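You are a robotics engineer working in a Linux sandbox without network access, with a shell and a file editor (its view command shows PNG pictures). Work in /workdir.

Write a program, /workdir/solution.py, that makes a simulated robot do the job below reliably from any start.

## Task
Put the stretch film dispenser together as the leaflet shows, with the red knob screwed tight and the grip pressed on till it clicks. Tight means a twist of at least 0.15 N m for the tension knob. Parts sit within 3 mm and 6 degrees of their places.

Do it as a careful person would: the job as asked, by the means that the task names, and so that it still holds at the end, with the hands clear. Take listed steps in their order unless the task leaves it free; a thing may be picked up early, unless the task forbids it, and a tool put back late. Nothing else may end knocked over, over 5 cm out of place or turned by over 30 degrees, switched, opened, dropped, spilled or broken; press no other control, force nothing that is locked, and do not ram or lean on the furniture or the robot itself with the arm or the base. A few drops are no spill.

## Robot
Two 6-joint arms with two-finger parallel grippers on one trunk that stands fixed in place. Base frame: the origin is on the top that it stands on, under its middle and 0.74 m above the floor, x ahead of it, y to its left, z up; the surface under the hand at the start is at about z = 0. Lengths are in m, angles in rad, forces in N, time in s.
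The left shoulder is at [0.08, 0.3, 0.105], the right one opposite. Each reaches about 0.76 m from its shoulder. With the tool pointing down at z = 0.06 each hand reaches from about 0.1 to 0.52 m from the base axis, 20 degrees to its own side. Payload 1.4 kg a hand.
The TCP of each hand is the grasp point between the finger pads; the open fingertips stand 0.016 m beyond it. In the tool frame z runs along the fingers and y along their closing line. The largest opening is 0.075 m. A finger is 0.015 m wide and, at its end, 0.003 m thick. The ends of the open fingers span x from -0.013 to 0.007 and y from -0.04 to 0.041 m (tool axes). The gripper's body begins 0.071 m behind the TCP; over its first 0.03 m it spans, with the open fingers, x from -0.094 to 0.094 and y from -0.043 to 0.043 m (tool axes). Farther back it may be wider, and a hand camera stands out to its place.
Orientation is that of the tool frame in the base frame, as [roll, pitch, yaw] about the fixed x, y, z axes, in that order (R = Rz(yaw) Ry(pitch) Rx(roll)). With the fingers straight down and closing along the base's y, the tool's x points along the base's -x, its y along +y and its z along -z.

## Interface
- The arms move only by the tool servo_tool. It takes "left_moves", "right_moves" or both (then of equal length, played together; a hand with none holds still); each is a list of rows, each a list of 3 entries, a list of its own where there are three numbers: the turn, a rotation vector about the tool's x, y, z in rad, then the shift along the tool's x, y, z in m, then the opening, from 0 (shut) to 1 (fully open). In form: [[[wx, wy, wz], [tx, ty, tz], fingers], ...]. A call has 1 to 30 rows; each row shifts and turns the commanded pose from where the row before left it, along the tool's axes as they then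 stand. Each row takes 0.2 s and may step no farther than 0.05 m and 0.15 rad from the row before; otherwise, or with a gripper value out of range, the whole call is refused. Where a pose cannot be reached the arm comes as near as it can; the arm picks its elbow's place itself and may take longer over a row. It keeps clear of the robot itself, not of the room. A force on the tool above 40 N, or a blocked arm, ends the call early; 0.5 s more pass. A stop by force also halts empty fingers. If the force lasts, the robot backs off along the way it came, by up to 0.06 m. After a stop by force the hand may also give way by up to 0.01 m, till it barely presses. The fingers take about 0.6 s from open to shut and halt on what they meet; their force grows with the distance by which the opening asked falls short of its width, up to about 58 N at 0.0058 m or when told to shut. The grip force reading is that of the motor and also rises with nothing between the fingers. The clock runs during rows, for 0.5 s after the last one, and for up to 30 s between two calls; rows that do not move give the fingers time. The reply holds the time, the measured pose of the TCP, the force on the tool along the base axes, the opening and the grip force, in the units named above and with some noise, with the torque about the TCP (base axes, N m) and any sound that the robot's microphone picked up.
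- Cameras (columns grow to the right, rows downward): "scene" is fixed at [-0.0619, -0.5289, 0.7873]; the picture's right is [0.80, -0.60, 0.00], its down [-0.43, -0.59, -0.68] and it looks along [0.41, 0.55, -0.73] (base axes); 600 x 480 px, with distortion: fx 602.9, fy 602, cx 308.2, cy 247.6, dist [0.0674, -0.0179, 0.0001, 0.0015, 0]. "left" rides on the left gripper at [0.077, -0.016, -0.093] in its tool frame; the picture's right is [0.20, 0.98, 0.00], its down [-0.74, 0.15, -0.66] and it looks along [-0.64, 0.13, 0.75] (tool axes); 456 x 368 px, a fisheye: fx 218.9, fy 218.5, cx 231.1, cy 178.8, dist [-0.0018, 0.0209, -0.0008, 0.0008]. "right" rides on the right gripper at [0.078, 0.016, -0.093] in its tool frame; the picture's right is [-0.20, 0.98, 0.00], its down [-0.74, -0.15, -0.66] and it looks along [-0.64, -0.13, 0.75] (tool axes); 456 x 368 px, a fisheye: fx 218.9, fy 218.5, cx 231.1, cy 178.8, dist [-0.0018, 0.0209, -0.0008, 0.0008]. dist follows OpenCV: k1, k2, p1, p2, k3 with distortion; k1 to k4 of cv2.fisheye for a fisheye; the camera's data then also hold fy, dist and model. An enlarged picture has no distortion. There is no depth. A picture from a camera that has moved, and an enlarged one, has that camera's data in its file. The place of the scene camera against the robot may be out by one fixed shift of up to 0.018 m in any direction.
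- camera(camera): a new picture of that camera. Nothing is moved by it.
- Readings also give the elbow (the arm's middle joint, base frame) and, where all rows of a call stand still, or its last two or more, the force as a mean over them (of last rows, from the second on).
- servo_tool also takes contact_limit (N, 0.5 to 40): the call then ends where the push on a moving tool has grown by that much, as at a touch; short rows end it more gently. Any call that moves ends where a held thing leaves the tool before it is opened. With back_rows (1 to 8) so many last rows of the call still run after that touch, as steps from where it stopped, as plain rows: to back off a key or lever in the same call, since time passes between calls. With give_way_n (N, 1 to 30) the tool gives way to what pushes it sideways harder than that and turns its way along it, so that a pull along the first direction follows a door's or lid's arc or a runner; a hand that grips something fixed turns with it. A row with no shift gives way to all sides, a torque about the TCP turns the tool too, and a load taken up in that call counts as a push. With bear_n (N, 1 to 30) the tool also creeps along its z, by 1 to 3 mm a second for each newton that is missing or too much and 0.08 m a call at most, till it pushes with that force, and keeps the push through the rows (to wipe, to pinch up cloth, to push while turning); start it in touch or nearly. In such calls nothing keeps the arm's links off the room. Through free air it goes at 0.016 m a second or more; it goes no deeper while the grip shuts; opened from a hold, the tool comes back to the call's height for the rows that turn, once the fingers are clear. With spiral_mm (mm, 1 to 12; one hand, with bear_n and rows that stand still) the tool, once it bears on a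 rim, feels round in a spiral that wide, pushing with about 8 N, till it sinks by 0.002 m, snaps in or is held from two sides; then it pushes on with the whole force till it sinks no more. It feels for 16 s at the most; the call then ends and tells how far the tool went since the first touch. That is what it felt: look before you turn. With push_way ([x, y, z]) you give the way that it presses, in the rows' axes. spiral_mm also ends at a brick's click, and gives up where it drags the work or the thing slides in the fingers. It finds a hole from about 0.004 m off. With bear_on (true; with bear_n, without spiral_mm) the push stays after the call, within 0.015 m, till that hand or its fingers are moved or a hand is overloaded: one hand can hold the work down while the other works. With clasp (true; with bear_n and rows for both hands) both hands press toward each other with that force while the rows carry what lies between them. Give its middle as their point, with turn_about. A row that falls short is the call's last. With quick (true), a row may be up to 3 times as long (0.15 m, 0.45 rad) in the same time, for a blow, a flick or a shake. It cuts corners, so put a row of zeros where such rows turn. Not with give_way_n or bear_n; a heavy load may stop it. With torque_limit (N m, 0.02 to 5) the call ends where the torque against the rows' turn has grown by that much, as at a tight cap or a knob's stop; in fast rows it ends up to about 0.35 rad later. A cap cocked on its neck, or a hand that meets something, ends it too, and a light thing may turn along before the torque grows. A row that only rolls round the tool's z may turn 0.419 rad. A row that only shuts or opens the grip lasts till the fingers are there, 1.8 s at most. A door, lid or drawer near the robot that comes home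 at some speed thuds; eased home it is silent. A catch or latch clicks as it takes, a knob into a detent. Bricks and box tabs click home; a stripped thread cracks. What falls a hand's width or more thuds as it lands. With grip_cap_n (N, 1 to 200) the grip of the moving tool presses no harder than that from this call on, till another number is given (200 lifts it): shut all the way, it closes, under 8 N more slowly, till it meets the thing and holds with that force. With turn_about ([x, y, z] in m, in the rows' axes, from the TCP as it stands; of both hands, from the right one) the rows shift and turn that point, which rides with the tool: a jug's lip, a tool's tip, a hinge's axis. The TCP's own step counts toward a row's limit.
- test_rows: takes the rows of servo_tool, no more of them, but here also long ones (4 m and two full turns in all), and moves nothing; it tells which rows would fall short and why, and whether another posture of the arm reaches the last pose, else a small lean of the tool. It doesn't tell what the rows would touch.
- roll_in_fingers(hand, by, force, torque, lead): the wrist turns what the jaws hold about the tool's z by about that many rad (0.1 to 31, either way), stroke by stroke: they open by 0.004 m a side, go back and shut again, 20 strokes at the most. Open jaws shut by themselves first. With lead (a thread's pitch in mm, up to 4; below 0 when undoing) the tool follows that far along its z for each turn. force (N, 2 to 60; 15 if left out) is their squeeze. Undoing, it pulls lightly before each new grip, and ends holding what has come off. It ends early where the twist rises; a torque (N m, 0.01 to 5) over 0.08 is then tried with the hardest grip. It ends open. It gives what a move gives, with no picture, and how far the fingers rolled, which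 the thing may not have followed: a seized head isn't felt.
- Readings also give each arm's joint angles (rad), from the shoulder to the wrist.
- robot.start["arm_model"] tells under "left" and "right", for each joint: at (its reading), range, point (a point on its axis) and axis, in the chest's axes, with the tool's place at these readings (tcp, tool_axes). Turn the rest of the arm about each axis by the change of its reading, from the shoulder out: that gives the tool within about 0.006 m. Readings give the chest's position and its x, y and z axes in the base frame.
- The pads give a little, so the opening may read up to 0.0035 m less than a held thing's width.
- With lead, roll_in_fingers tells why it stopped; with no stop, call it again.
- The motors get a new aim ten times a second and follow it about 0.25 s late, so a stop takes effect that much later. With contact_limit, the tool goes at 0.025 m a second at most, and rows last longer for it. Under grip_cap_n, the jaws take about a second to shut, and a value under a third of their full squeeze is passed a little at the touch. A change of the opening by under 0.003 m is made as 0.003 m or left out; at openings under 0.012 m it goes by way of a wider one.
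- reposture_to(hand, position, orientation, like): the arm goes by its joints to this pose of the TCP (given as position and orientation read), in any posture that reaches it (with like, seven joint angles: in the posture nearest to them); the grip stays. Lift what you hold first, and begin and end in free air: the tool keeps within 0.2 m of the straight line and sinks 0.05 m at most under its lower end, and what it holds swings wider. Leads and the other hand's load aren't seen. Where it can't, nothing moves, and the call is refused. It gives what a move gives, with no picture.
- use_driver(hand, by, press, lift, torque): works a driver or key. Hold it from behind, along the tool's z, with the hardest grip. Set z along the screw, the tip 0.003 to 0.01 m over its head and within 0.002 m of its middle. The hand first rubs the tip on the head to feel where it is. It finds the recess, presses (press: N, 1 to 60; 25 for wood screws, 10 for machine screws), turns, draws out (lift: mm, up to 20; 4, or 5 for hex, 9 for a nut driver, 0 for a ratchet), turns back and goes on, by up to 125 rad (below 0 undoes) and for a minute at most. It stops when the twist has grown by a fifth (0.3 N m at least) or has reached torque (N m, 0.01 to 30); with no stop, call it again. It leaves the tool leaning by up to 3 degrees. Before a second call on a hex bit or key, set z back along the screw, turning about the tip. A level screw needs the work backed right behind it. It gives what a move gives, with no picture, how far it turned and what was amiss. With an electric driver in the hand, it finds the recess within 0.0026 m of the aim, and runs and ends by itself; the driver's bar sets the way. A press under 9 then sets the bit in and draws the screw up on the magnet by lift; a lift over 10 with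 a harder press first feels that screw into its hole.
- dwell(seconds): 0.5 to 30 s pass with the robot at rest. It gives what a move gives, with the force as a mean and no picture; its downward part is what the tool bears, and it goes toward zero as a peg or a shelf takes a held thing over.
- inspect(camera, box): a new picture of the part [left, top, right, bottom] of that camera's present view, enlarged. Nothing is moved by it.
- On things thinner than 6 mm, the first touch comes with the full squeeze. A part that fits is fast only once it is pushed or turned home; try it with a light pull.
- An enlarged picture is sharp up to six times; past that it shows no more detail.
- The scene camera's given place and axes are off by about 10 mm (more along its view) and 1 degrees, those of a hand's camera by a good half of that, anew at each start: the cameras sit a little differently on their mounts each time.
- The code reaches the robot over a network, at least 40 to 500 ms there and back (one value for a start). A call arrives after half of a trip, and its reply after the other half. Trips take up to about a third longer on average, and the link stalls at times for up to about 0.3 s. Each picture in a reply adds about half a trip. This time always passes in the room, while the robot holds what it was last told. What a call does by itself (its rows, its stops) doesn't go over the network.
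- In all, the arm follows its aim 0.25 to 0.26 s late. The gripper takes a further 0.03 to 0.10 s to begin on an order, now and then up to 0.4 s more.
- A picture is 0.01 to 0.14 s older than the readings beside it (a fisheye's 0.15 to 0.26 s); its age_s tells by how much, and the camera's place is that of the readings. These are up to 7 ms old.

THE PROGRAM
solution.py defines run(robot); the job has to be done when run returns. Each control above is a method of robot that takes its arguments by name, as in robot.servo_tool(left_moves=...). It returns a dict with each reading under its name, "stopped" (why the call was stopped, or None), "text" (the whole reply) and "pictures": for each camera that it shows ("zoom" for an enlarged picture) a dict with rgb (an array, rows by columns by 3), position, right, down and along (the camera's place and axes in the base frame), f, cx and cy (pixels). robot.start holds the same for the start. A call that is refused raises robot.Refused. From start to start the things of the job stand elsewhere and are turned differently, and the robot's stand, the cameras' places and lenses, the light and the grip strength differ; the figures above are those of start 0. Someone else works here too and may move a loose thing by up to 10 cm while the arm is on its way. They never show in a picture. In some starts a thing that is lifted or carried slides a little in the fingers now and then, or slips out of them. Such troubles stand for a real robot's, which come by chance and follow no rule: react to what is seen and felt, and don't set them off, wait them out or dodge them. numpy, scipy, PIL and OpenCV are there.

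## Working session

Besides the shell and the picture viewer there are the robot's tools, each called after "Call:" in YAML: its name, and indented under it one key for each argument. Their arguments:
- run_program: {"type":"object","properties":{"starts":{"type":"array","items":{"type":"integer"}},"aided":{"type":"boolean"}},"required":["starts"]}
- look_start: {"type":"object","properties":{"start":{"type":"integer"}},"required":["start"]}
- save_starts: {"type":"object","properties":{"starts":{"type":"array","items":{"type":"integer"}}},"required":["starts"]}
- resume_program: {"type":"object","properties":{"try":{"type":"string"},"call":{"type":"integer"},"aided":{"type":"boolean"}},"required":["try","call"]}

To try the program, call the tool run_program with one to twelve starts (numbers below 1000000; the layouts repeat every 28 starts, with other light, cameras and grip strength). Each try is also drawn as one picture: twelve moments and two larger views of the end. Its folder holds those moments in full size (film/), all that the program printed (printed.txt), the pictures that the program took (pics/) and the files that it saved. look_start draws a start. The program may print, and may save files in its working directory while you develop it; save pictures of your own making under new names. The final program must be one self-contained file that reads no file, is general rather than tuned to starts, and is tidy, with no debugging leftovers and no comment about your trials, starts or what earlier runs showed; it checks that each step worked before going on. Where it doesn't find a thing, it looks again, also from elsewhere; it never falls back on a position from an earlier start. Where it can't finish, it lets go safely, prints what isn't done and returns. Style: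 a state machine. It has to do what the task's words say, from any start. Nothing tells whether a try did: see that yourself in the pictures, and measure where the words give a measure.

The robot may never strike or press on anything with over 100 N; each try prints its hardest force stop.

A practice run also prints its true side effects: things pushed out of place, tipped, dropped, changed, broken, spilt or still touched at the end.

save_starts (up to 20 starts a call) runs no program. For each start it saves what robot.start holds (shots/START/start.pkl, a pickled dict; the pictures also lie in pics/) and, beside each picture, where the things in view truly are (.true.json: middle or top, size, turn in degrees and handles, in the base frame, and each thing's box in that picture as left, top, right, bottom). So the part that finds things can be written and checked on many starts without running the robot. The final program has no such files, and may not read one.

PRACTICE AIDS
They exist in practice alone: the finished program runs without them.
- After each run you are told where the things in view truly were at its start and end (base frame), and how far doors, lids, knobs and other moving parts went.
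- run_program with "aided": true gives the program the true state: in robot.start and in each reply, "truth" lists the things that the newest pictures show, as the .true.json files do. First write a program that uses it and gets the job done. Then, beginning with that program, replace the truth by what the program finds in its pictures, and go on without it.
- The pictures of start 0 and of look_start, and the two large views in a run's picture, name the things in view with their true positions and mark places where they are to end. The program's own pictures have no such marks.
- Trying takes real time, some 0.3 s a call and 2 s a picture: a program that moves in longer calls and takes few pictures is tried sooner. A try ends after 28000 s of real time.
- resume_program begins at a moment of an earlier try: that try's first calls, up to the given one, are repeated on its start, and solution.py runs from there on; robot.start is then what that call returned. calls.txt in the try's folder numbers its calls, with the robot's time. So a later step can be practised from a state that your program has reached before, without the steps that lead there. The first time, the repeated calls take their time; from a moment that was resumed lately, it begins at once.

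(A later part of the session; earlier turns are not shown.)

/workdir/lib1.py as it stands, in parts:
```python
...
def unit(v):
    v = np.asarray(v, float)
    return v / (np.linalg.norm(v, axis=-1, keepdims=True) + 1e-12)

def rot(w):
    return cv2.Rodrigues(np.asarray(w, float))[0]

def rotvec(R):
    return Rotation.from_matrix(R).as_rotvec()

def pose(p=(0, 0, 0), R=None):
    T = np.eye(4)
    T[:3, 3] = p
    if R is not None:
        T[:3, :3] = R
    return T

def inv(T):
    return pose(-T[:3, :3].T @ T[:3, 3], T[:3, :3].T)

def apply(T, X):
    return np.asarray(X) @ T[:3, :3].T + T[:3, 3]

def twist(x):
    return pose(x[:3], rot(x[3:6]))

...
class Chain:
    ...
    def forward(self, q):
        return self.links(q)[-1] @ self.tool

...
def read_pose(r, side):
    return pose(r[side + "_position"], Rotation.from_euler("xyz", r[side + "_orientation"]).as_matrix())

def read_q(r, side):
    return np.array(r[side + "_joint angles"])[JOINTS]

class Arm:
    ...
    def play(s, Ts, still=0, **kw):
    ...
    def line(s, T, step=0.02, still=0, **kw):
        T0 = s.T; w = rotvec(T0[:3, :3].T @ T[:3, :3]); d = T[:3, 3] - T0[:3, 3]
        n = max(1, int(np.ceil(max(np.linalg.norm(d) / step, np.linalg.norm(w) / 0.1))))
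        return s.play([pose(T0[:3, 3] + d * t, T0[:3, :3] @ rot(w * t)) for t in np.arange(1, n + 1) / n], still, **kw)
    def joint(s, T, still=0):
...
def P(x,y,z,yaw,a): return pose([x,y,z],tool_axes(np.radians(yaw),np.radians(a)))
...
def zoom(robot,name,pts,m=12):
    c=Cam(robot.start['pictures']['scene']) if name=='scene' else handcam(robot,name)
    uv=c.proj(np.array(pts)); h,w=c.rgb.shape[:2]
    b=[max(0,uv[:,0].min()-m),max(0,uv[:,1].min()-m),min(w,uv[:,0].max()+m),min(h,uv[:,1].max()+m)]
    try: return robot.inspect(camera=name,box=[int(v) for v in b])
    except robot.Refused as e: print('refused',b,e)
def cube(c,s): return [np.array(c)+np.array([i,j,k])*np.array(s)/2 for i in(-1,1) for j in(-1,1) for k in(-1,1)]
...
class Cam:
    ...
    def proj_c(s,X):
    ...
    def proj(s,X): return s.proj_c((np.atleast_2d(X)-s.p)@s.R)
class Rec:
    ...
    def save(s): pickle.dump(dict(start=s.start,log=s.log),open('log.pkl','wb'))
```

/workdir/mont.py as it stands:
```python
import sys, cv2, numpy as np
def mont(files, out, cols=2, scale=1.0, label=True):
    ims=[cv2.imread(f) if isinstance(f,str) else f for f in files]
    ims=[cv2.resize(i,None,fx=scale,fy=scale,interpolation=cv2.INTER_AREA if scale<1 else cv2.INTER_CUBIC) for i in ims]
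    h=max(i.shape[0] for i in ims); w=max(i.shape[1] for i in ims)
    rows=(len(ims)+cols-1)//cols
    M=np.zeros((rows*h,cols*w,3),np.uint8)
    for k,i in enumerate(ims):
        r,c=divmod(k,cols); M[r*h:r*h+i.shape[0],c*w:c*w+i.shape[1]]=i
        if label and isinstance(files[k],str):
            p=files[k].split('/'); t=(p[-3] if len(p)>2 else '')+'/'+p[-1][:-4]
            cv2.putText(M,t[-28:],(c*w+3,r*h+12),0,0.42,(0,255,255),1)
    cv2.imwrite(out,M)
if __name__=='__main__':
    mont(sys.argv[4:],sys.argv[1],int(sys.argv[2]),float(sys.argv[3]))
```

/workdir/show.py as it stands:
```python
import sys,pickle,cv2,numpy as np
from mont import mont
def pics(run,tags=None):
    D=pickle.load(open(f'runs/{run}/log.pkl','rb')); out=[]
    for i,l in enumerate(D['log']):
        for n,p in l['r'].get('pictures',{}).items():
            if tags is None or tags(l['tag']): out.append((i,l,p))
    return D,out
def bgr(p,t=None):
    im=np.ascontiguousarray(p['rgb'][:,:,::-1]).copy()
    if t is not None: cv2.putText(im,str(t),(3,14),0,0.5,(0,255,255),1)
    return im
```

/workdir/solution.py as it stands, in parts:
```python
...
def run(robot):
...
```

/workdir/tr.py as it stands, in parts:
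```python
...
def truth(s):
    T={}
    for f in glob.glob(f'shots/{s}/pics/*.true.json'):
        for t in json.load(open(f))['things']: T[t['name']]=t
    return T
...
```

View /workdir/v/a.png

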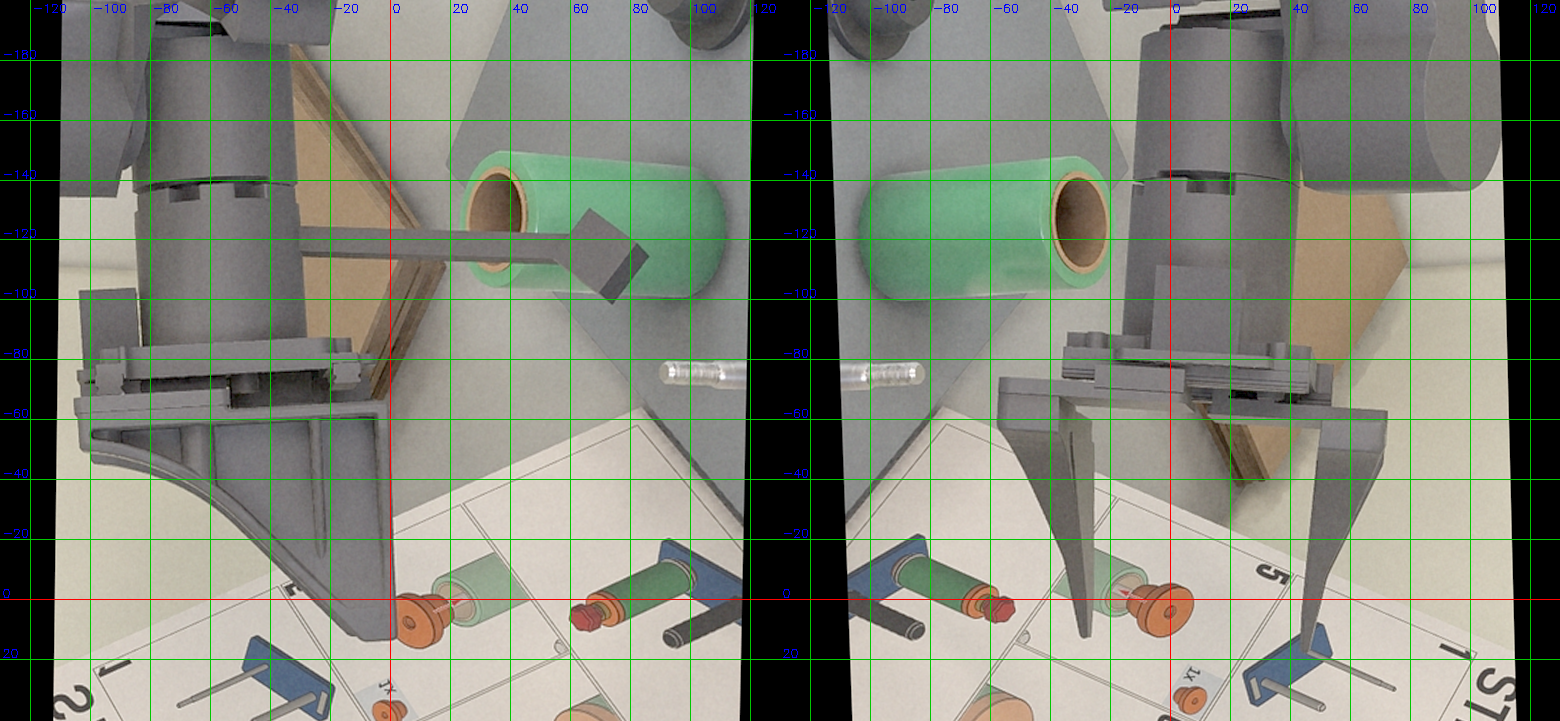

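View /workdir/v/b.png

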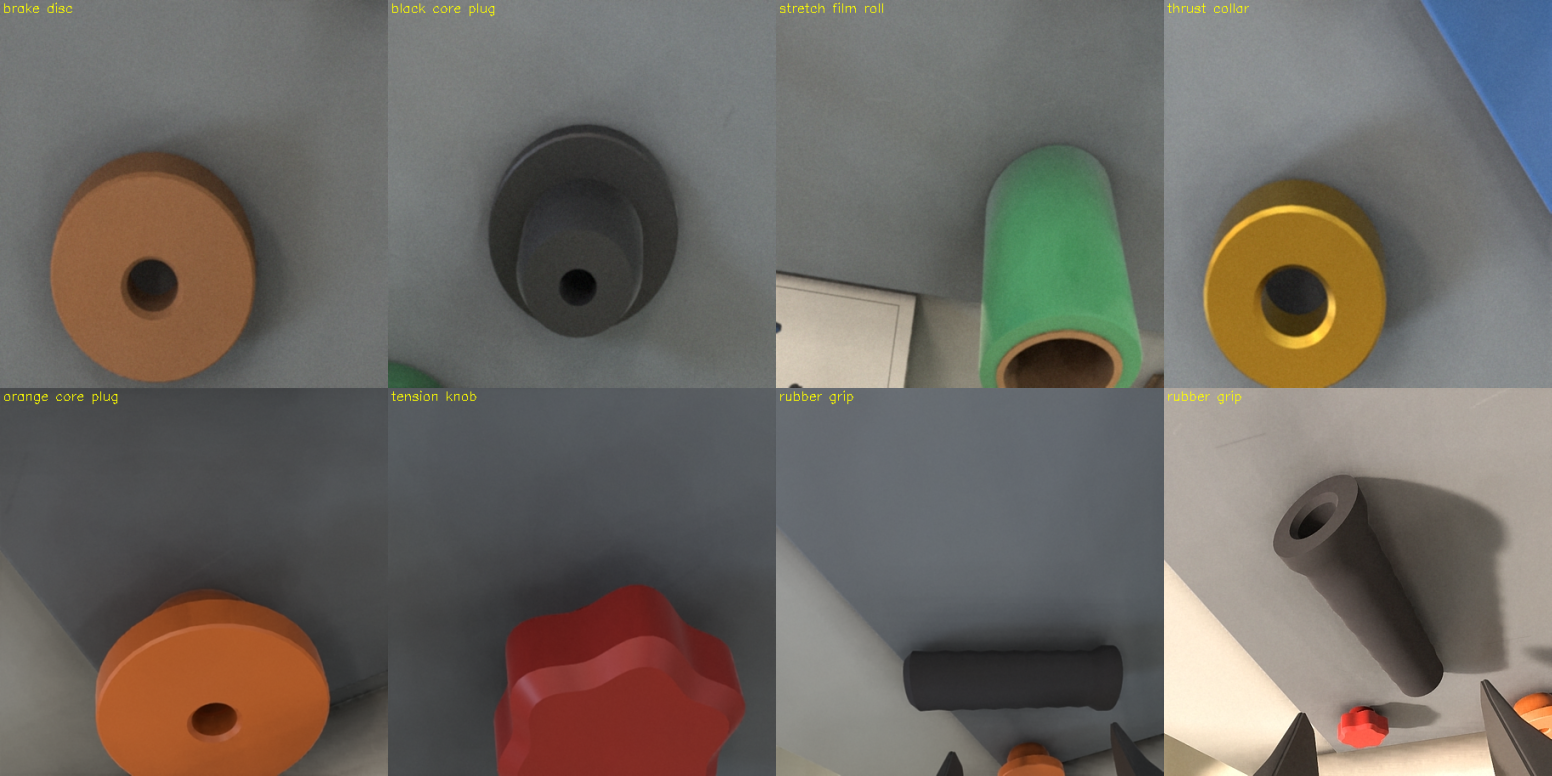

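```bash
cd /workdir
cat > vis0.py <<'EOF'
from lib1 import *
def lathe(profile, centre=(0,0), n=48):
    a=np.arange(n)*2*np.pi/n
    return np.vstack([np.c_[centre[0]+r*np.cos(a),centre[1]+r*np.sin(a),np.full(n,z)] for r,z in profile])
def frame_shape(d):
    L,W,rc,th,sx,sr,sh,tr,tz,px,pr,pz,ch=d
    plate=np.vstack([lathe([(rc-ch,0),(rc,ch),(rc,th-ch),(rc-ch,th)],(i*(L/2-rc),j*(W/2-rc)),24) for i in(-1,1) for j in(-1,1)])
    return [plate,lathe([(sr,th),(sr,sh-0.001),(tr,sh)],(sx,0)),lathe([(tr,sh),(tr,tz-0.001),(tr-0.001,tz)],(sx,0)),lathe([(pr,th),(pr,pz-0.0015),(pr-0.0015,pz)],(px,0))]
def hull(uv): return cv2.convexHull(uv.astype(np.float32),returnPoints=False)[:,0]
def inside(poly,pts,margin):
    e=np.roll(poly,-1,0)-poly; n=unit(np.c_[e[:,1],-e[:,0]])
    return (pts@n.T-(n*poly).sum(1)).max(1)<margin
def finger_hulls(side,width):
    out=[]
    for s in(-1,1):
        out.append(np.array([[x,s*(width/2+y),z] for x,z,t in((.007,.016,.003),(-.013,.016,.003),(.005,-.06,.024),(-.094,-.06,.024),(-.094,-.045,.022)) for y in(0,t)]))
    out.append(np.array(cube([-.044,0,-.075],[.1,.13,.03])))
    return out
def outline(shape,T,cam,spacing=5,occl=()):
    uvs=[cam.proj_c(apply(T,v)) for v in shape]; hs=[hull(u) for u in uvs]; out=[]
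    for k,(u,h) in enumerate(zip(uvs,hs)):
        a,b=h,np.roll(h,-1); e=u[b]-u[a]; ln=np.linalg.norm(e,axis=1); cs=np.r_[0,np.cumsum(ln)]
        s=np.arange(spacing/2,cs[-1],spacing); s=s[:4000]; i=np.searchsorted(cs,s)-1; t=(s-cs[i])/ln[i]
        za,zb=apply(T,shape[k][a[i]])[:,2],apply(T,shape[k][b[i]])[:,2]; t3=t*za/(t*za+(1-t)*zb)
        p=u[a[i]]+e[i]*t[:,None]; n=unit(np.c_[e[i,1],-e[i,0]])
        H,W=cam.rgb.shape[:2]; ok=(p[:,0]>3)&(p[:,1]>3)&(p[:,0]<W-4)&(p[:,1]<H-4)
        for j in range(len(shape)):
            if j!=k and j>0: ok&=~inside(uvs[j][hs[j]],p,2)
        if k>0: ok&=np.maximum(shape[k][a[i],2],shape[k][b[i],2])>shape[k][:,2].min()+1e-4
        for o in occl: ok&=~inside(o,p,0.05*cam.f[0])
        out.append(np.c_[np.full(len(i),k),a[i],b[i],t3,p,n][ok])
    return np.vstack(out)
def pts_of(shape,S):
    X=np.zeros((len(S),3))
    for k,v in enumerate(shape):
        m=S[:,0]==k; t=S[m,3:4]; X[m]=v[S[m,1].astype(int)]*(1-t)+v[S[m,2].astype(int)]*t
    return X
def features(rgb):
    f=cv2.GaussianBlur(rgb.astype(np.float32),(0,0),0.8)+12
    return np.log(f)
def profiles(img,p,n,reach,along=(-1.5,0,1.5)):
    s=np.arange(-reach-1,reach+1.01,0.5); t=np.c_[-n[:,1],n[:,0]]; acc=0
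    for a in along:
        g=(p[:,None]+t[:,None]*a+n[:,None]*s[None,:,None]).astype(np.float32)
        acc=acc+cv2.remap(img,g[...,0],g[...,1],cv2.INTER_LINEAR,borderMode=cv2.BORDER_REPLICATE)
    acc=acc/len(along)
    return s[2:-2],(acc[:,:-4]-acc[:,4:])/2
def frame_edges(img,S,reach):
    s,g=profiles(img,S[:,4:6],S[:,6:8],reach)
    blue=g[...,2]-0.75*g[...,0]-0.25*g[...,1]
    sc=np.where(S[:,:1]==0,blue,np.linalg.norm(g,axis=2)*0.6)
    w=np.minimum(sc,0.05+0.2*sc)*np.exp(-0.5*(s/(0.8*reach))**2)
    peak=np.zeros_like(sc,bool); peak[:,1:-1]=(sc[:,1:-1]>sc[:,:-2])&(sc[:,1:-1]>=sc[:,2:])
    j=np.clip(np.argmax(w*peak,1),1,len(s)-2); r=np.arange(len(S)); a,b,c=sc[r,j-1],sc[r,j],sc[r,j+1]
    off=s[j]+0.25*np.clip((a-c)/np.minimum(a-2*b+c,-1e-9),-1,1)
    return off,np.clip(b/0.04,0,1)*peak[r,j]*(b>0.012)
def fit_frame(cam,T,shape,occl,reaches=(24,16,10,6,4,3,3)):
    img=features(cam.rgb)
    # coarse: shift by blue mask
    blue=np.clip((img[...,2]-img[...,0]-0.45)*5,-1,1)
    u=cam.proj_c(apply(T,shape[0])); poly=u[hull(u)]; best=None; m=np.zeros(blue.shape,np.uint8); cv2.fillConvexPoly(m,np.clip(poly,-5000,5000).astype(np.int32),1)
    r=int(0.16*cam.f[0]); C=cv2.matchTemplate(cv2.copyMakeBorder(blue,r,r,r,r,cv2.BORDER_CONSTANT,value=0),m.astype(np.float32),cv2.TM_CCORR)
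    dy,dx=np.unravel_index(C.argmax(),C.shape); c=np.argwhere(m).mean(0)[::-1]
    a=unit(np.r_[(c-cam.c)/cam.f,1]); b=unit(np.r_[(c+[dx-r,dy-r]-cam.c)/cam.f,1]); T0=T; T=pose(R=rot(np.cross(a,b)))@T
    for reach in reaches:
        S=outline(shape,T,cam,5,occl); off,w=frame_edges(img,S,reach); X=apply(T,pts_of(shape,S)); n=S[:,6:8]; tgt=(n*S[:,4:6]).sum(1)+off
        if reach>=16: w=w*np.where(S[:,0]==0,1,0.2)
        x=np.zeros(6); f=lambda x:(cam.proj_c(apply(twist(x),X))*n).sum(1)-tgt
        J=np.array([(f(e*1e-6)-f(x))/1e-6 for e in np.eye(6)]).T; r0=f(x)
        for it in range(8):
            res=r0+J@x; ww=w/(1+(res/max(0.5,reach/6))**2)**2
            x=-np.linalg.solve(J.T@(J*ww[:,None])+np.diag([1e4]*3+[1e3]*3),J.T@(ww*r0))
        T=twist(x)@T
    return T,S,tgt,ww,res,J
def draw(cam,S,tgt=None,ww=None):
    im=np.ascontiguousarray(cam.rgb[:,:,::-1]).copy()
    for i,s in enumerate(S): cv2.circle(im,tuple((s[4:6]*4).astype(int)),3,(0,255,0) if ww is None or ww[i]>0.3 else (0,0,255),-1,cv2.LINE_AA,2)
    return im
D0=np.array([.17,.08,.007,.008,.05,.005,.136,.004,.156,-.05,.008,.1,.0005])
def views(run):
    D=pickle.load(open(f'runs/{run}/log.pkl','rb')); out=[]
    import tr; F=tr.truth(int(run.split('start')[1])%28)['dispenser frame']['centre']; TF=pose([F[0],F[1],0.012])
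    for l in D['log']:
        if l['tag'] in('frame','scene') and l['call']=='inspect':
            cam=Cam(l['r']['pictures']['zoom']); side=l['kw']['camera']; Tc=pose(cam.p,cam.R); occl=[]
            if side!='scene':
                for v in finger_hulls(side,0.075):
                    u=cam.proj(apply(read_pose(l['state'],side),v)); u=np.clip(u,-1e5,1e5); occl.append(u[hull(u)])
            out.append(dict(cam=cam,side=side,T=inv(Tc)@TF,TF=TF,occl=occl,state=l['state'],start=D['start'],run=run))
    return out
if __name__=='__main__':
    from mont import mont
    V=sum([views(r) for r in('006_start0','006_start4','006_start8')],[]); d=D0.copy()
    for rnd in range(5):
        shape=frame_shape(d); A=np.zeros((13,13)); b=np.zeros(13); ims=[]
        for v in V:
            T,S,tgt,ww,res,J=fit_frame(v['cam'],v['T'],shape,v['occl']); v['fit']=T; v['q']=(ww>0.3).mean()
            ims.append(draw(v['cam'],S,tgt,ww))
            f=lambda d:(v['cam'].proj_c(apply(T,pts_of(frame_shape(d),S)))*S[:,6:8]).sum(1)-tgt
            r0=f(d); Jd=np.array([(f(d+e*1e-6)-r0)/1e-6 for e in np.eye(13)]).T
            w=np.sqrt(ww)[:,None]; Q=np.linalg.qr(J*w)[0]; Jd=Jd*w; Jd-=Q@(Q.T@Jd); A+=Jd.T@Jd; b+=Jd.T@(r0*w[:,0])
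        pri=np.ones(13)*1e6; pri[0]=1e14
        d-=np.linalg.solve(A+np.diag(pri),b)*1.3; print(np.round(d*1e3,2))
    print([round(v['q'],2) for v in V])
    pickle.dump(V,open('V.pkl','wb'))
    mont([cv2.resize(i,(456,456)) for i in ims[0:42:4]+ims[-1:]],'v/a.png',4,0.85)
EOF
python3 vis0.py
```

```text
[170.    80.03   7.08   8.03  49.76   5.   136.08   4.04 155.85 -50.02   8.03 100.01   0.61]
[170.    80.04   7.12   8.05  49.58   5.   136.05   4.06 155.69 -50.05   8.05 100.1    0.69]
[170.    80.01   7.14   8.06  49.4    4.99 136.     4.07 155.59 -50.1    8.05 100.15   0.73]
[170.    80.     7.16   8.11  49.27   4.99 135.89   4.08 155.51 -50.14   8.05 100.18   0.79]
[170.    79.99   7.19   8.09  49.11   4.99 135.94   4.09 155.39 -50.2    8.05 100.19   0.84]
[np.float64(0.41), np.float64(0.36), np.float64(0.5), np.float64(0.66), np.float64(0.31), np.float64(0.7), np.float64(0.61), np.float64(0.49), np.float64(0.64), np.float64(0.52), np.float64(0.55), np.float64(0.46), np.float64(0.6), np.float64(0.41), np.float64(0.54), np.float64(0.45), np.float64(0.49), np.float64(0.65), np.float64(0.39), np.float64(0.49), np.float64(0.52), np.float64(0.43), np.float64(0.64), np.float64(0.41), np.float64(0.41), np.float64(0.52), np.float64(0.53), np.float64(0.41), np.float64(0.43), np.float64(0.43), np.float64(0.47), np.float64(0.59), np.float64(0.52), np.float64(0.5), np.float64(0.41), np.float64(0.66), np.float64(0.5), np.float64(0.66), np.float64(0.61), np.float64(0.64), np.float64(0.48), np.float64(0.49), np.float64(0.47), np.float64(0.66), np.float64(0.5), np.float64(0.46)]
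```

View /workdir/v/a.png

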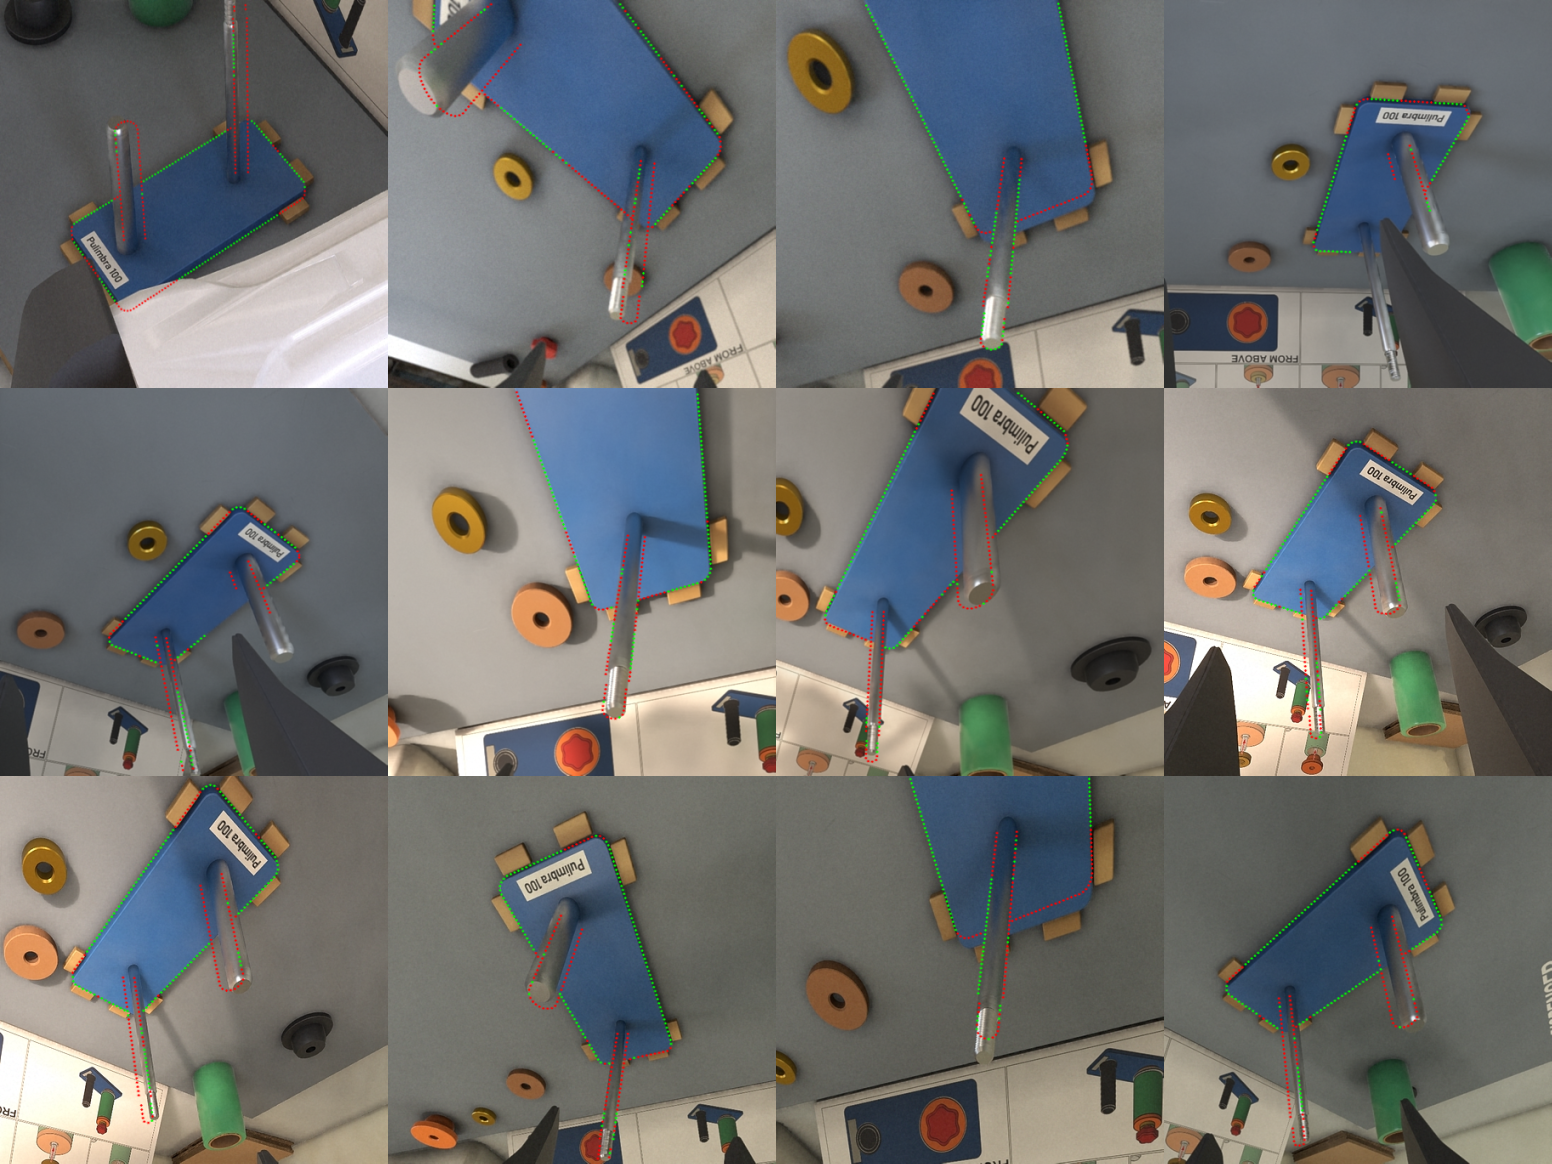

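```bash
cd /workdir; sed -i 's/^D0=.*/D0=np.array([.17,.08,.008,.008,.045,.005,.136,.004,.156,-.055,.008,.1,.001])/; s/print(\[round(v\[.q.\],2) for v in V\])/print(np.round([v["q"] for v in V],2))/; s/ims\[0:42:4\]+ims\[-1:\]\],.v\/a.png.,4,0.85/ims[0:42:6]+ims[-1:]],"v\/a.png",4,0.85/' vis0.py; python3 vis0.py
```

```text
[170.    79.97   7.78   8.09  44.31   4.97 135.93   4.   155.96 -55.27   7.99 100.16   1.16]
[170.    79.91   7.67   8.22  43.63   4.93 135.72   3.97 155.95 -55.49   7.98 100.28   1.31]
[170.    79.87   7.62   8.29  42.96   4.91 135.6    3.93 155.76 -55.67   7.96 100.38   1.46]
[170.    79.85   7.56   8.18  42.58   4.9  135.72   3.89 155.71 -55.82   7.96 100.34   1.41]
[170.    79.85   7.52   8.07  42.36   4.9  135.67   3.88 155.65 -55.91   7.96 100.23   1.28]
[0.52 0.59 0.62 0.71 0.52 0.78 0.72 0.69 0.74 0.55 0.61 0.62 0.61 0.56 0.44 0.61 0.51 0.8  0.74 0.74 0.79 0.53 0.86 0.84 0.74 0.83 0.59 0.64 0.68 0.76 0.51
 0.63 0.57 0.61 0.74 0.8  0.8  0.85 0.65 0.86 0.37 0.82 0.72 0.83 0.6  0.59]
```

View /workdir/v/a.png

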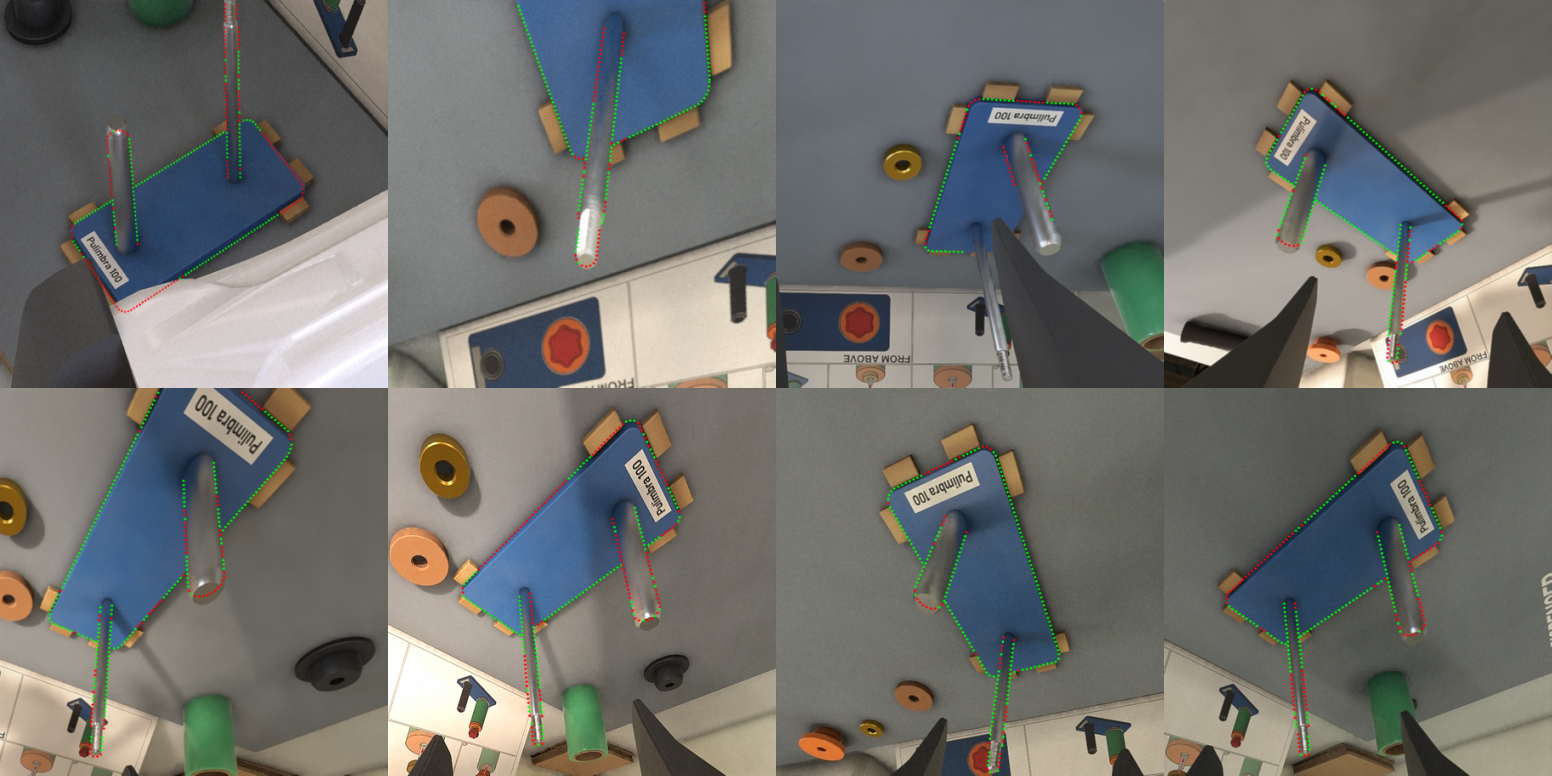

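```bash
cd /workdir; sed -i 's/^D0=.*/D0=np.array([.17,.08,.008,.008,.042,.005,.136,.004,.156,-.056,.008,.104,.001])/' vis0.py; python3 vis0.py; cat > em.py <<'EOF'
from vis0 import *
from scipy.optimize import least_squares
V=pickle.load(open('V.pkl','rb'))
for run in('006_start0','006_start4','006_start8'):
  for side in('left','right'):
    W=[v for v in V if v['run']==run and v['side']==side and v['q']>0.55]
    if len(W)<4: continue
    ch=Chain(W[0]['start'],side); c0=Cam(W[0]['start']['pictures'][side]); M=inv(read_pose(W[0]['start'],side))@pose(c0.p,c0.R)
    def res(x,pr=True):
        out=[]
        for v in W:
            q=read_q(v['state'],side); Tr=pose(v['cam'].p,v['cam'].R)
            Tc=ch.forward(q+x[:6])@inv(ch.forward(q))@Tr@twist(x[6:12])
            E=inv(v['TF']@pose([0.02,0,0.06]))@Tc@v['fit']@pose([0.02,0,0.06])
            out+=list(E[:3,3]/0.0005)+list(rotvec(E[:3,:3])/0.004)
        return np.r_[out,x/np.r_[[0.04]*6,[0.004]*3,[0.01]*3]] if pr else np.array(out).reshape(-1,6)*([0.5]*3+[0.229]*3)
    s=least_squares(res,np.zeros(12),loss='soft_l1')
    print(run,side,'off deg',np.round(np.degrees(s.x[:6]),2),'mount',np.round(s.x[6:9]*1e3,1),np.round(np.degrees(s.x[9:]),2))
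    print(np.round(np.c_[res(s.x*0,False),res(s.x,False)],1))
EOF
python3 em.py
```

```text
[170.    80.01   7.73   7.88  42.     4.96 135.99   3.96 155.98 -55.98   7.98 104.16   0.91]
[170.    80.01   7.6    7.81  42.01   4.94 135.92   3.94 155.95 -55.98   7.98 104.28   0.86]
[170.    80.02   7.52   7.7   42.03   4.93 135.96   3.92 155.91 -55.97   7.98 104.32   0.78]
[170.    80.01   7.49   7.61  42.03   4.92 136.03   3.9  155.88 -55.97   7.97 104.34   0.73]
[170.    80.01   7.47   7.55  42.04   4.92 136.     3.89 155.89 -55.97   7.97 104.37   0.7 ]
[0.61 0.61 0.56 0.72 0.56 0.79 0.75 0.72 0.78 0.67 0.69 0.69 0.6  0.7  0.48 0.66 0.6  0.84 0.67 0.69 0.8  0.55 0.86 0.78 0.73 0.79 0.72 0.77 0.75 0.79 0.65
 0.7  0.71 0.71 0.76 0.8  0.75 0.84 0.64 0.86 0.37 0.79 0.75 0.84 0.72 0.71]
006_start0 left off deg [-1.29  1.41 -0.85  2.12 -1.76 -4.78] mount [0.4 0.3 6.9] [ 0.2  -0.55 -0.23]
[[  7.6   5.5   8.3   1.9  -1.1   3.7  -1.7  -0.3   1.    1.6   0.9  -0.3]
 [  6.6  -2.1   9.4  -0.4  -2.1   4.    0.2  -1.5  -0.7   0.3   0.5  -0.1]
 [  1.6  -9.8   6.2  -1.2  -3.1   4.6  -0.1  -0.4  -1.9  -0.3  -0.5   0.5]
 [  0.1  -4.3   7.3  -0.3  -1.5   4.4   0.3  -0.1  -0.3   0.3   0.3   0.3]
 [  2.1 -13.4   8.4  -1.4  -4.1   4.2  -1.5   0.6   0.3   0.2  -0.8   0.1]
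 [  0.8 -10.9  10.5  -2.3  -2.3   4.3   0.5   2.1   1.9  -0.2  -0.4   0.1]
 [  0.4 -15.4   9.9  -3.   -2.9   3.9  -0.2  -1.4   0.7  -0.1   0.6   0.1]
 [  1.5  -8.4   6.8  -1.4  -3.2   4.8   0.1   0.7  -1.4  -0.4  -0.6   0.6]]
006_start0 right off deg [-1.32  0.23  2.09  2.07 -1.41  2.94] mount [-6.6 -0.4 -4. ] [-0.19 -0.11  0.32]
[[ 3.4 30.9 23.4  2.  -4.3  3.8 -0.4  0.2 -0.9  0.1  0.  -0.1]
 [ 4.  26.  21.3  1.9 -5.1  3.8 -0.4  0.9 -0.1  0.2  0.3  0. ]
 [ 1.7 35.4 24.9  2.4 -3.8  4.  -1.   1.1  0.6  0.1  0.   0. ]
 [ 1.5 37.3 23.7  2.4 -2.2  4.5 -0.1  0.1  0.5 -0.1  0.7  0.3]
 [ 9.4 25.5 23.8  1.5 -4.9  3.4  1.5 -1.   1.  -0.1  0.2 -0.1]
 [14.7 27.5 28.3  1.6 -5.   2.8  3.7 -0.9 -0.2  0.  -0.2 -0.5]
 [ 3.9 30.3 22.8  2.1 -4.4  3.7  0.1 -0.1 -0.9  0.2 -0.  -0.3]]
006_start4 left off deg [ 0.18  0.38 -1.76  1.41  0.32  1.18] mount [ 0.7 -5.3  0.9] [0.   0.22 0.03]
[[-0.1 -3.5 -0.1 -0.   0.4 -1.4 -0.4 -0.3  0.1  0.2  0.6 -0.2]
 [ 1.6 -2.2 -1.6 -0.   0.2 -1.2  0.1 -0.1 -1.1  0.1  0.2  0. ]
 [ 2.5 -0.2  0.  -0.1 -0.1 -1.  -0.1 -0.2  0.1 -0.1 -0.   0.2]
 [ 1.4  1.   0.1  0.2 -0.  -1.1 -0.3 -0.4  0.2  0.1 -0.1  0.1]
 [ 3.2  1.5  1.3  0.1 -0.4 -1.2  0.2  0.4  0.8 -0.2 -0.2 -0. ]
 [ 1.7  0.  -0.1  0.5  0.2 -1.2 -0.2 -0.2 -0.2  0.2 -0.  -0.1]
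 [ 3.7  1.  -0.2 -0.2 -0.2 -0.8  1.2  1.1 -0.1 -0.1 -0.1  0.4]]
006_start4 right off deg [ 1.04  0.33 -1.04 -0.51  0.5   1.65] mount [ 3.3 -2.5  3.1] [-0.7  -0.36 -0.33]
[[ -5.2 -13.2  -7.   -1.2   1.5   0.9  -0.6  -0.2  -0.1  -0.    0.1   0. ]
 [ -2.2 -13.3  -5.2  -0.7   1.7   0.9  -0.1  -0.3   0.2   0.4   0.5   0.1]
 [ -3.4 -13.   -5.4  -1.5   1.5   1.1  -1.3  -0.1   0.9  -0.2   0.2   0.2]
 [ -3.6 -11.2  -6.   -1.5   1.5   1.   -0.2   0.5   0.9  -0.3   0.1   0.1]
 [ -1.7 -13.   -3.6  -1.    1.5   1.   -0.1   1.8   2.1   0.3   0.4   0.1]
 [ -5.   -9.9 -10.7  -0.9   1.5   1.2   1.1   1.4  -2.6   0.1  -0.1   0.4]
 [ -3.1 -16.3 -10.9  -1.3   1.2   0.7   1.7  -1.   -2.1   0.2   0.1  -0.3]
 [ -4.  -13.6  -8.4  -0.7   1.2   0.5   0.7  -0.3  -1.6   0.5  -0.3  -0.3]]
006_start8 left off deg [ 0.14  0.89 -0.56  1.95  2.18 -0.34] mount [-1.9 -4.3 -0.8] [ 0.15 -0.43 -0.15]
[[  8.7  -9.2   6.5  -2.6  -0.9   0.2  -0.    0.5  -0.1  -0.1   0.6  -0. ]
 [ 13.7 -10.2   9.5  -2.1  -2.1   0.3   0.2  -0.2  -0.1   0.1   0.1   0.1]
 [ 11.5 -10.5   6.2  -2.4  -2.    0.1   0.1  -0.   -0.5  -0.1  -0.1   0. ]
 [ 11.7 -13.    7.2  -2.3  -2.1   0.4  -0.6  -0.9  -0.3   0.1  -0.    0.2]
 [  8.9  -7.1   6.9  -2.2  -2.1  -0.1  -0.3   1.8   0.3   0.1  -0.4  -0.1]
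 [  3.  -11.6   4.   -2.8  -0.6   0.   -0.3  -0.3   0.5   0.1   0.1  -0. ]
 [  2.  -12.    4.   -3.3   0.5   0.1   0.2  -1.    0.4  -0.4   0.7  -0.1]
 [ 11.6  -9.2   6.3  -2.6  -2.1   0.3   0.2   1.1  -0.2  -0.2  -0.3   0.2]]
```

```bash
cd /workdir
cp lib1.py solution.py; sed -i "s/^        print(s.side, T\[:3, 3\], 'err'.*//" solution.py; cat >> solution.py <<'EOF'
def run(robot):
    robot=Rec(robot)
    L=Arm(robot,'left'); R=Arm(robot,'right')
    for A,s in((L,1),(R,-1)):
        p=A.T[:3,3]; A.line(P(p[0],p[1],0.17,0,14)); A.joint(P(0.28,0.38*s,0.24,20*s,30),1)
        for g in (1,0.5):
            A.g=g; A.play([],4)
            robot.tag='tips'
            zoom(robot,A.side,apply(A.T,[[x,y,z] for x in(.007,-.013) for y in(-.045*g,.045*g) for z in(0.016,-0.01)]),14)
        A.g=1; A.play([],4)
    # side views of the parts, camera low over the board
    import json
    T={t['name']:t for t in robot.start['truth']}
    for n in ('black core plug','orange core plug','tension knob','rubber grip'):
        if n not in T: continue
        c=np.array(T[n]['centre']); A,s=(L,1) if c[1]>0 else (R,-1)
        az=np.arctan2(c[1]-0.3*s,c[0]-0.06); d=np.array([np.cos(az),np.sin(az),0])
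        p=c-d*0.045
        if A.joint(P(p[0],p[1],0.22,np.degrees(az),35)) is None: continue
        A.joint(P(p[0],p[1],0.075,np.degrees(az),50),1); robot.tag=n
        zoom(robot,A.side,cube(c,T[n]['size'] if 'grip' not in n else [0.11,0.11,0.03]),8)
        A.joint(P(p[0],p[1],0.22,np.degrees(az),35))
    robot.save()
EOF
```

```text
(no output)
```

Call:
run_program:
  starts: [4,13]
  aided: true

```text
start 4: the program ran to its end; ended at 38 s after 30 calls; force stops 0; side effects: none; picture: runs/007_start4/film.png
truly, at the start (base frame, m): brake disc middle [0.405, 0.035, 0.017], turned -71.0 degrees; black core plug middle [0.325, 0.35, 0.026], turned -90.0 degrees; stretch film roll middle [0.443, 0.316, 0.062], turned 26.0 degrees; orange core plug middle [0.449, -0.182, 0.027], turned -132.0 degrees; thrust collar middle [0.339, 0.014, 0.017], turned -127.0 degrees; tension knob middle [0.42, -0.331, 0.025], turned -180.0 degrees; rubber grip middle [0.312, -0.291, 0.029], turned 15.0 degrees; dispenser frame middle [0.325, 0.115, 0.09], turned -180.0 degrees; orange t-shirt middle [0.597, -0.347, 0.04], its own corners (two of the hem, then the upper outer ends) [[0.553, -0.354, 0.006], [0.598, -0.355, 0.005], [0.652, -0.425, 0.005], [0.584, -0.237, 0.005]], the middle of its top edge [0.644, -0.332, 0.006], 19% lying open; white clothes tub middle [0.599, -0.34, 0.038], turned -90.0 degrees; grey work board middle [0.325, 0.05, 0.009], turned -90.0 degrees; leaflet middle [0.599, 0.08, 0.133], turned -90.0 degrees; bundle of card pads middle [0.606, 0.57, 0.014], turned -87.0 degrees
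truly, at the end (base frame, m): brake disc middle [0.405, 0.035, 0.017], turned -71.0 degrees; black core plug middle [0.325, 0.35, 0.026], turned -90.0 degrees; stretch film roll middle [0.443, 0.316, 0.062], turned 26.0 degrees; orange core plug middle [0.449, -0.182, 0.027], turned -132.0 degrees; thrust collar middle [0.339, 0.014, 0.017], turned -127.0 degrees; tension knob middle [0.42, -0.331, 0.025], turned -180.0 degrees; rubber grip middle [0.312, -0.291, 0.029], turned 15.0 degrees; dispenser frame middle [0.325, 0.115, 0.09], turned -180.0 degrees; grey work board middle [0.325, 0.05, 0.009], turned -90.0 degrees; orange t-shirt middle [0.597, -0.347, 0.04], its own corners (two of the hem, then the upper outer ends) [[0.553, -0.354, 0.006], [0.598, -0.355, 0.005], [0.652, -0.425, 0.005], [0.584, -0.237, 0.005]], the middle of its top edge [0.644, -0.332, 0.006], 19% lying open; white clothes tub middle [0.599, -0.34, 0.038], turned -90.0 degrees; leaflet middle [0.599, 0.08, 0.133], turned -90.0 degrees; bundle of card pads middle [0.606, 0.57, 0.014], turned -87.0 degrees
STOP None ["right hand out of reach, approached as far as the arm can: row 4 (row 4: the arm would meet the robot's body; short by 0.023 m and 0.035 rad)"]

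start 13: the program ran to its end; ended at 39 s after 30 calls; force stops 0; side effects: none; picture: runs/007_start13/film.png
truly, at the start (base frame, m): brake disc middle [0.405, 0.096, 0.017], turned 47.0 degrees; black core plug middle [0.325, 0.45, 0.026], turned -90.0 degrees; stretch film roll middle [0.441, 0.404, 0.062], turned -154.0 degrees; orange core plug middle [0.328, -0.149, 0.027], turned 14.0 degrees; thrust collar middle [0.322, 0.011, 0.017], turned -98.0 degrees; tension knob middle [0.416, -0.27, 0.025], turned 0.0 degrees; rubber grip middle [0.397, -0.2, 0.029], turned 11.0 degrees; orange t-shirt middle [0.597, -0.247, 0.04], its own corners (two of the hem, then the upper outer ends) [[0.553, -0.254, 0.006], [0.598, -0.255, 0.005], [0.652, -0.325, 0.005], [0.584, -0.137, 0.005]], the middle of its top edge [0.644, -0.232, 0.006], 19% lying open; white clothes tub middle [0.599, -0.24, 0.038], turned -90.0 degrees; dispenser frame middle [0.325, 0.215, 0.09], turned -180.0 degrees; grey work board middle [0.325, 0.15, 0.009], turned -90.0 degrees; bundle of card pads middle [0.606, 0.67, 0.014], turned -87.0 degrees
truly, at the end (base frame, m): brake disc middle [0.405, 0.096, 0.017], turned 47.0 degrees; black core plug middle [0.325, 0.45, 0.026], turned -90.0 degrees; stretch film roll middle [0.441, 0.404, 0.062], turned -154.0 degrees; orange core plug middle [0.328, -0.149, 0.027], turned 14.0 degrees; thrust collar middle [0.322, 0.011, 0.017], turned -98.0 degrees; tension knob middle [0.416, -0.27, 0.025], turned 0.0 degrees; rubber grip middle [0.397, -0.2, 0.029], turned 11.0 degrees; dispenser frame middle [0.325, 0.215, 0.09], turned -180.0 degrees; orange t-shirt middle [0.597, -0.247, 0.04], its own corners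 (two of the hem, then the upper outer ends) [[0.553, -0.254, 0.006], [0.598, -0.255, 0.005], [0.652, -0.325, 0.005], [0.584, -0.137, 0.005]], the middle of its top edge [0.644, -0.232, 0.006], 19% lying open; white clothes tub middle [0.599, -0.24, 0.038], turned -90.0 degrees; grey work board middle [0.325, 0.15, 0.009], turned -90.0 degrees; leaflet middle [0.599, 0.18, 0.133], turned -90.0 degrees
```

```bash
cd /workdir; python3 - <<'EOF'
from show import *
ims=[]
for r in('007_start4','007_start13'):
    D,ps=pics(r)
    ims+=[bgr(p,l['tag']) for i,l,p in ps if l['tag']!='tips' or r=='007_start4']
mont(ims,'v/a.png',4,0.85)
EOF
```

```text
(no output)
```

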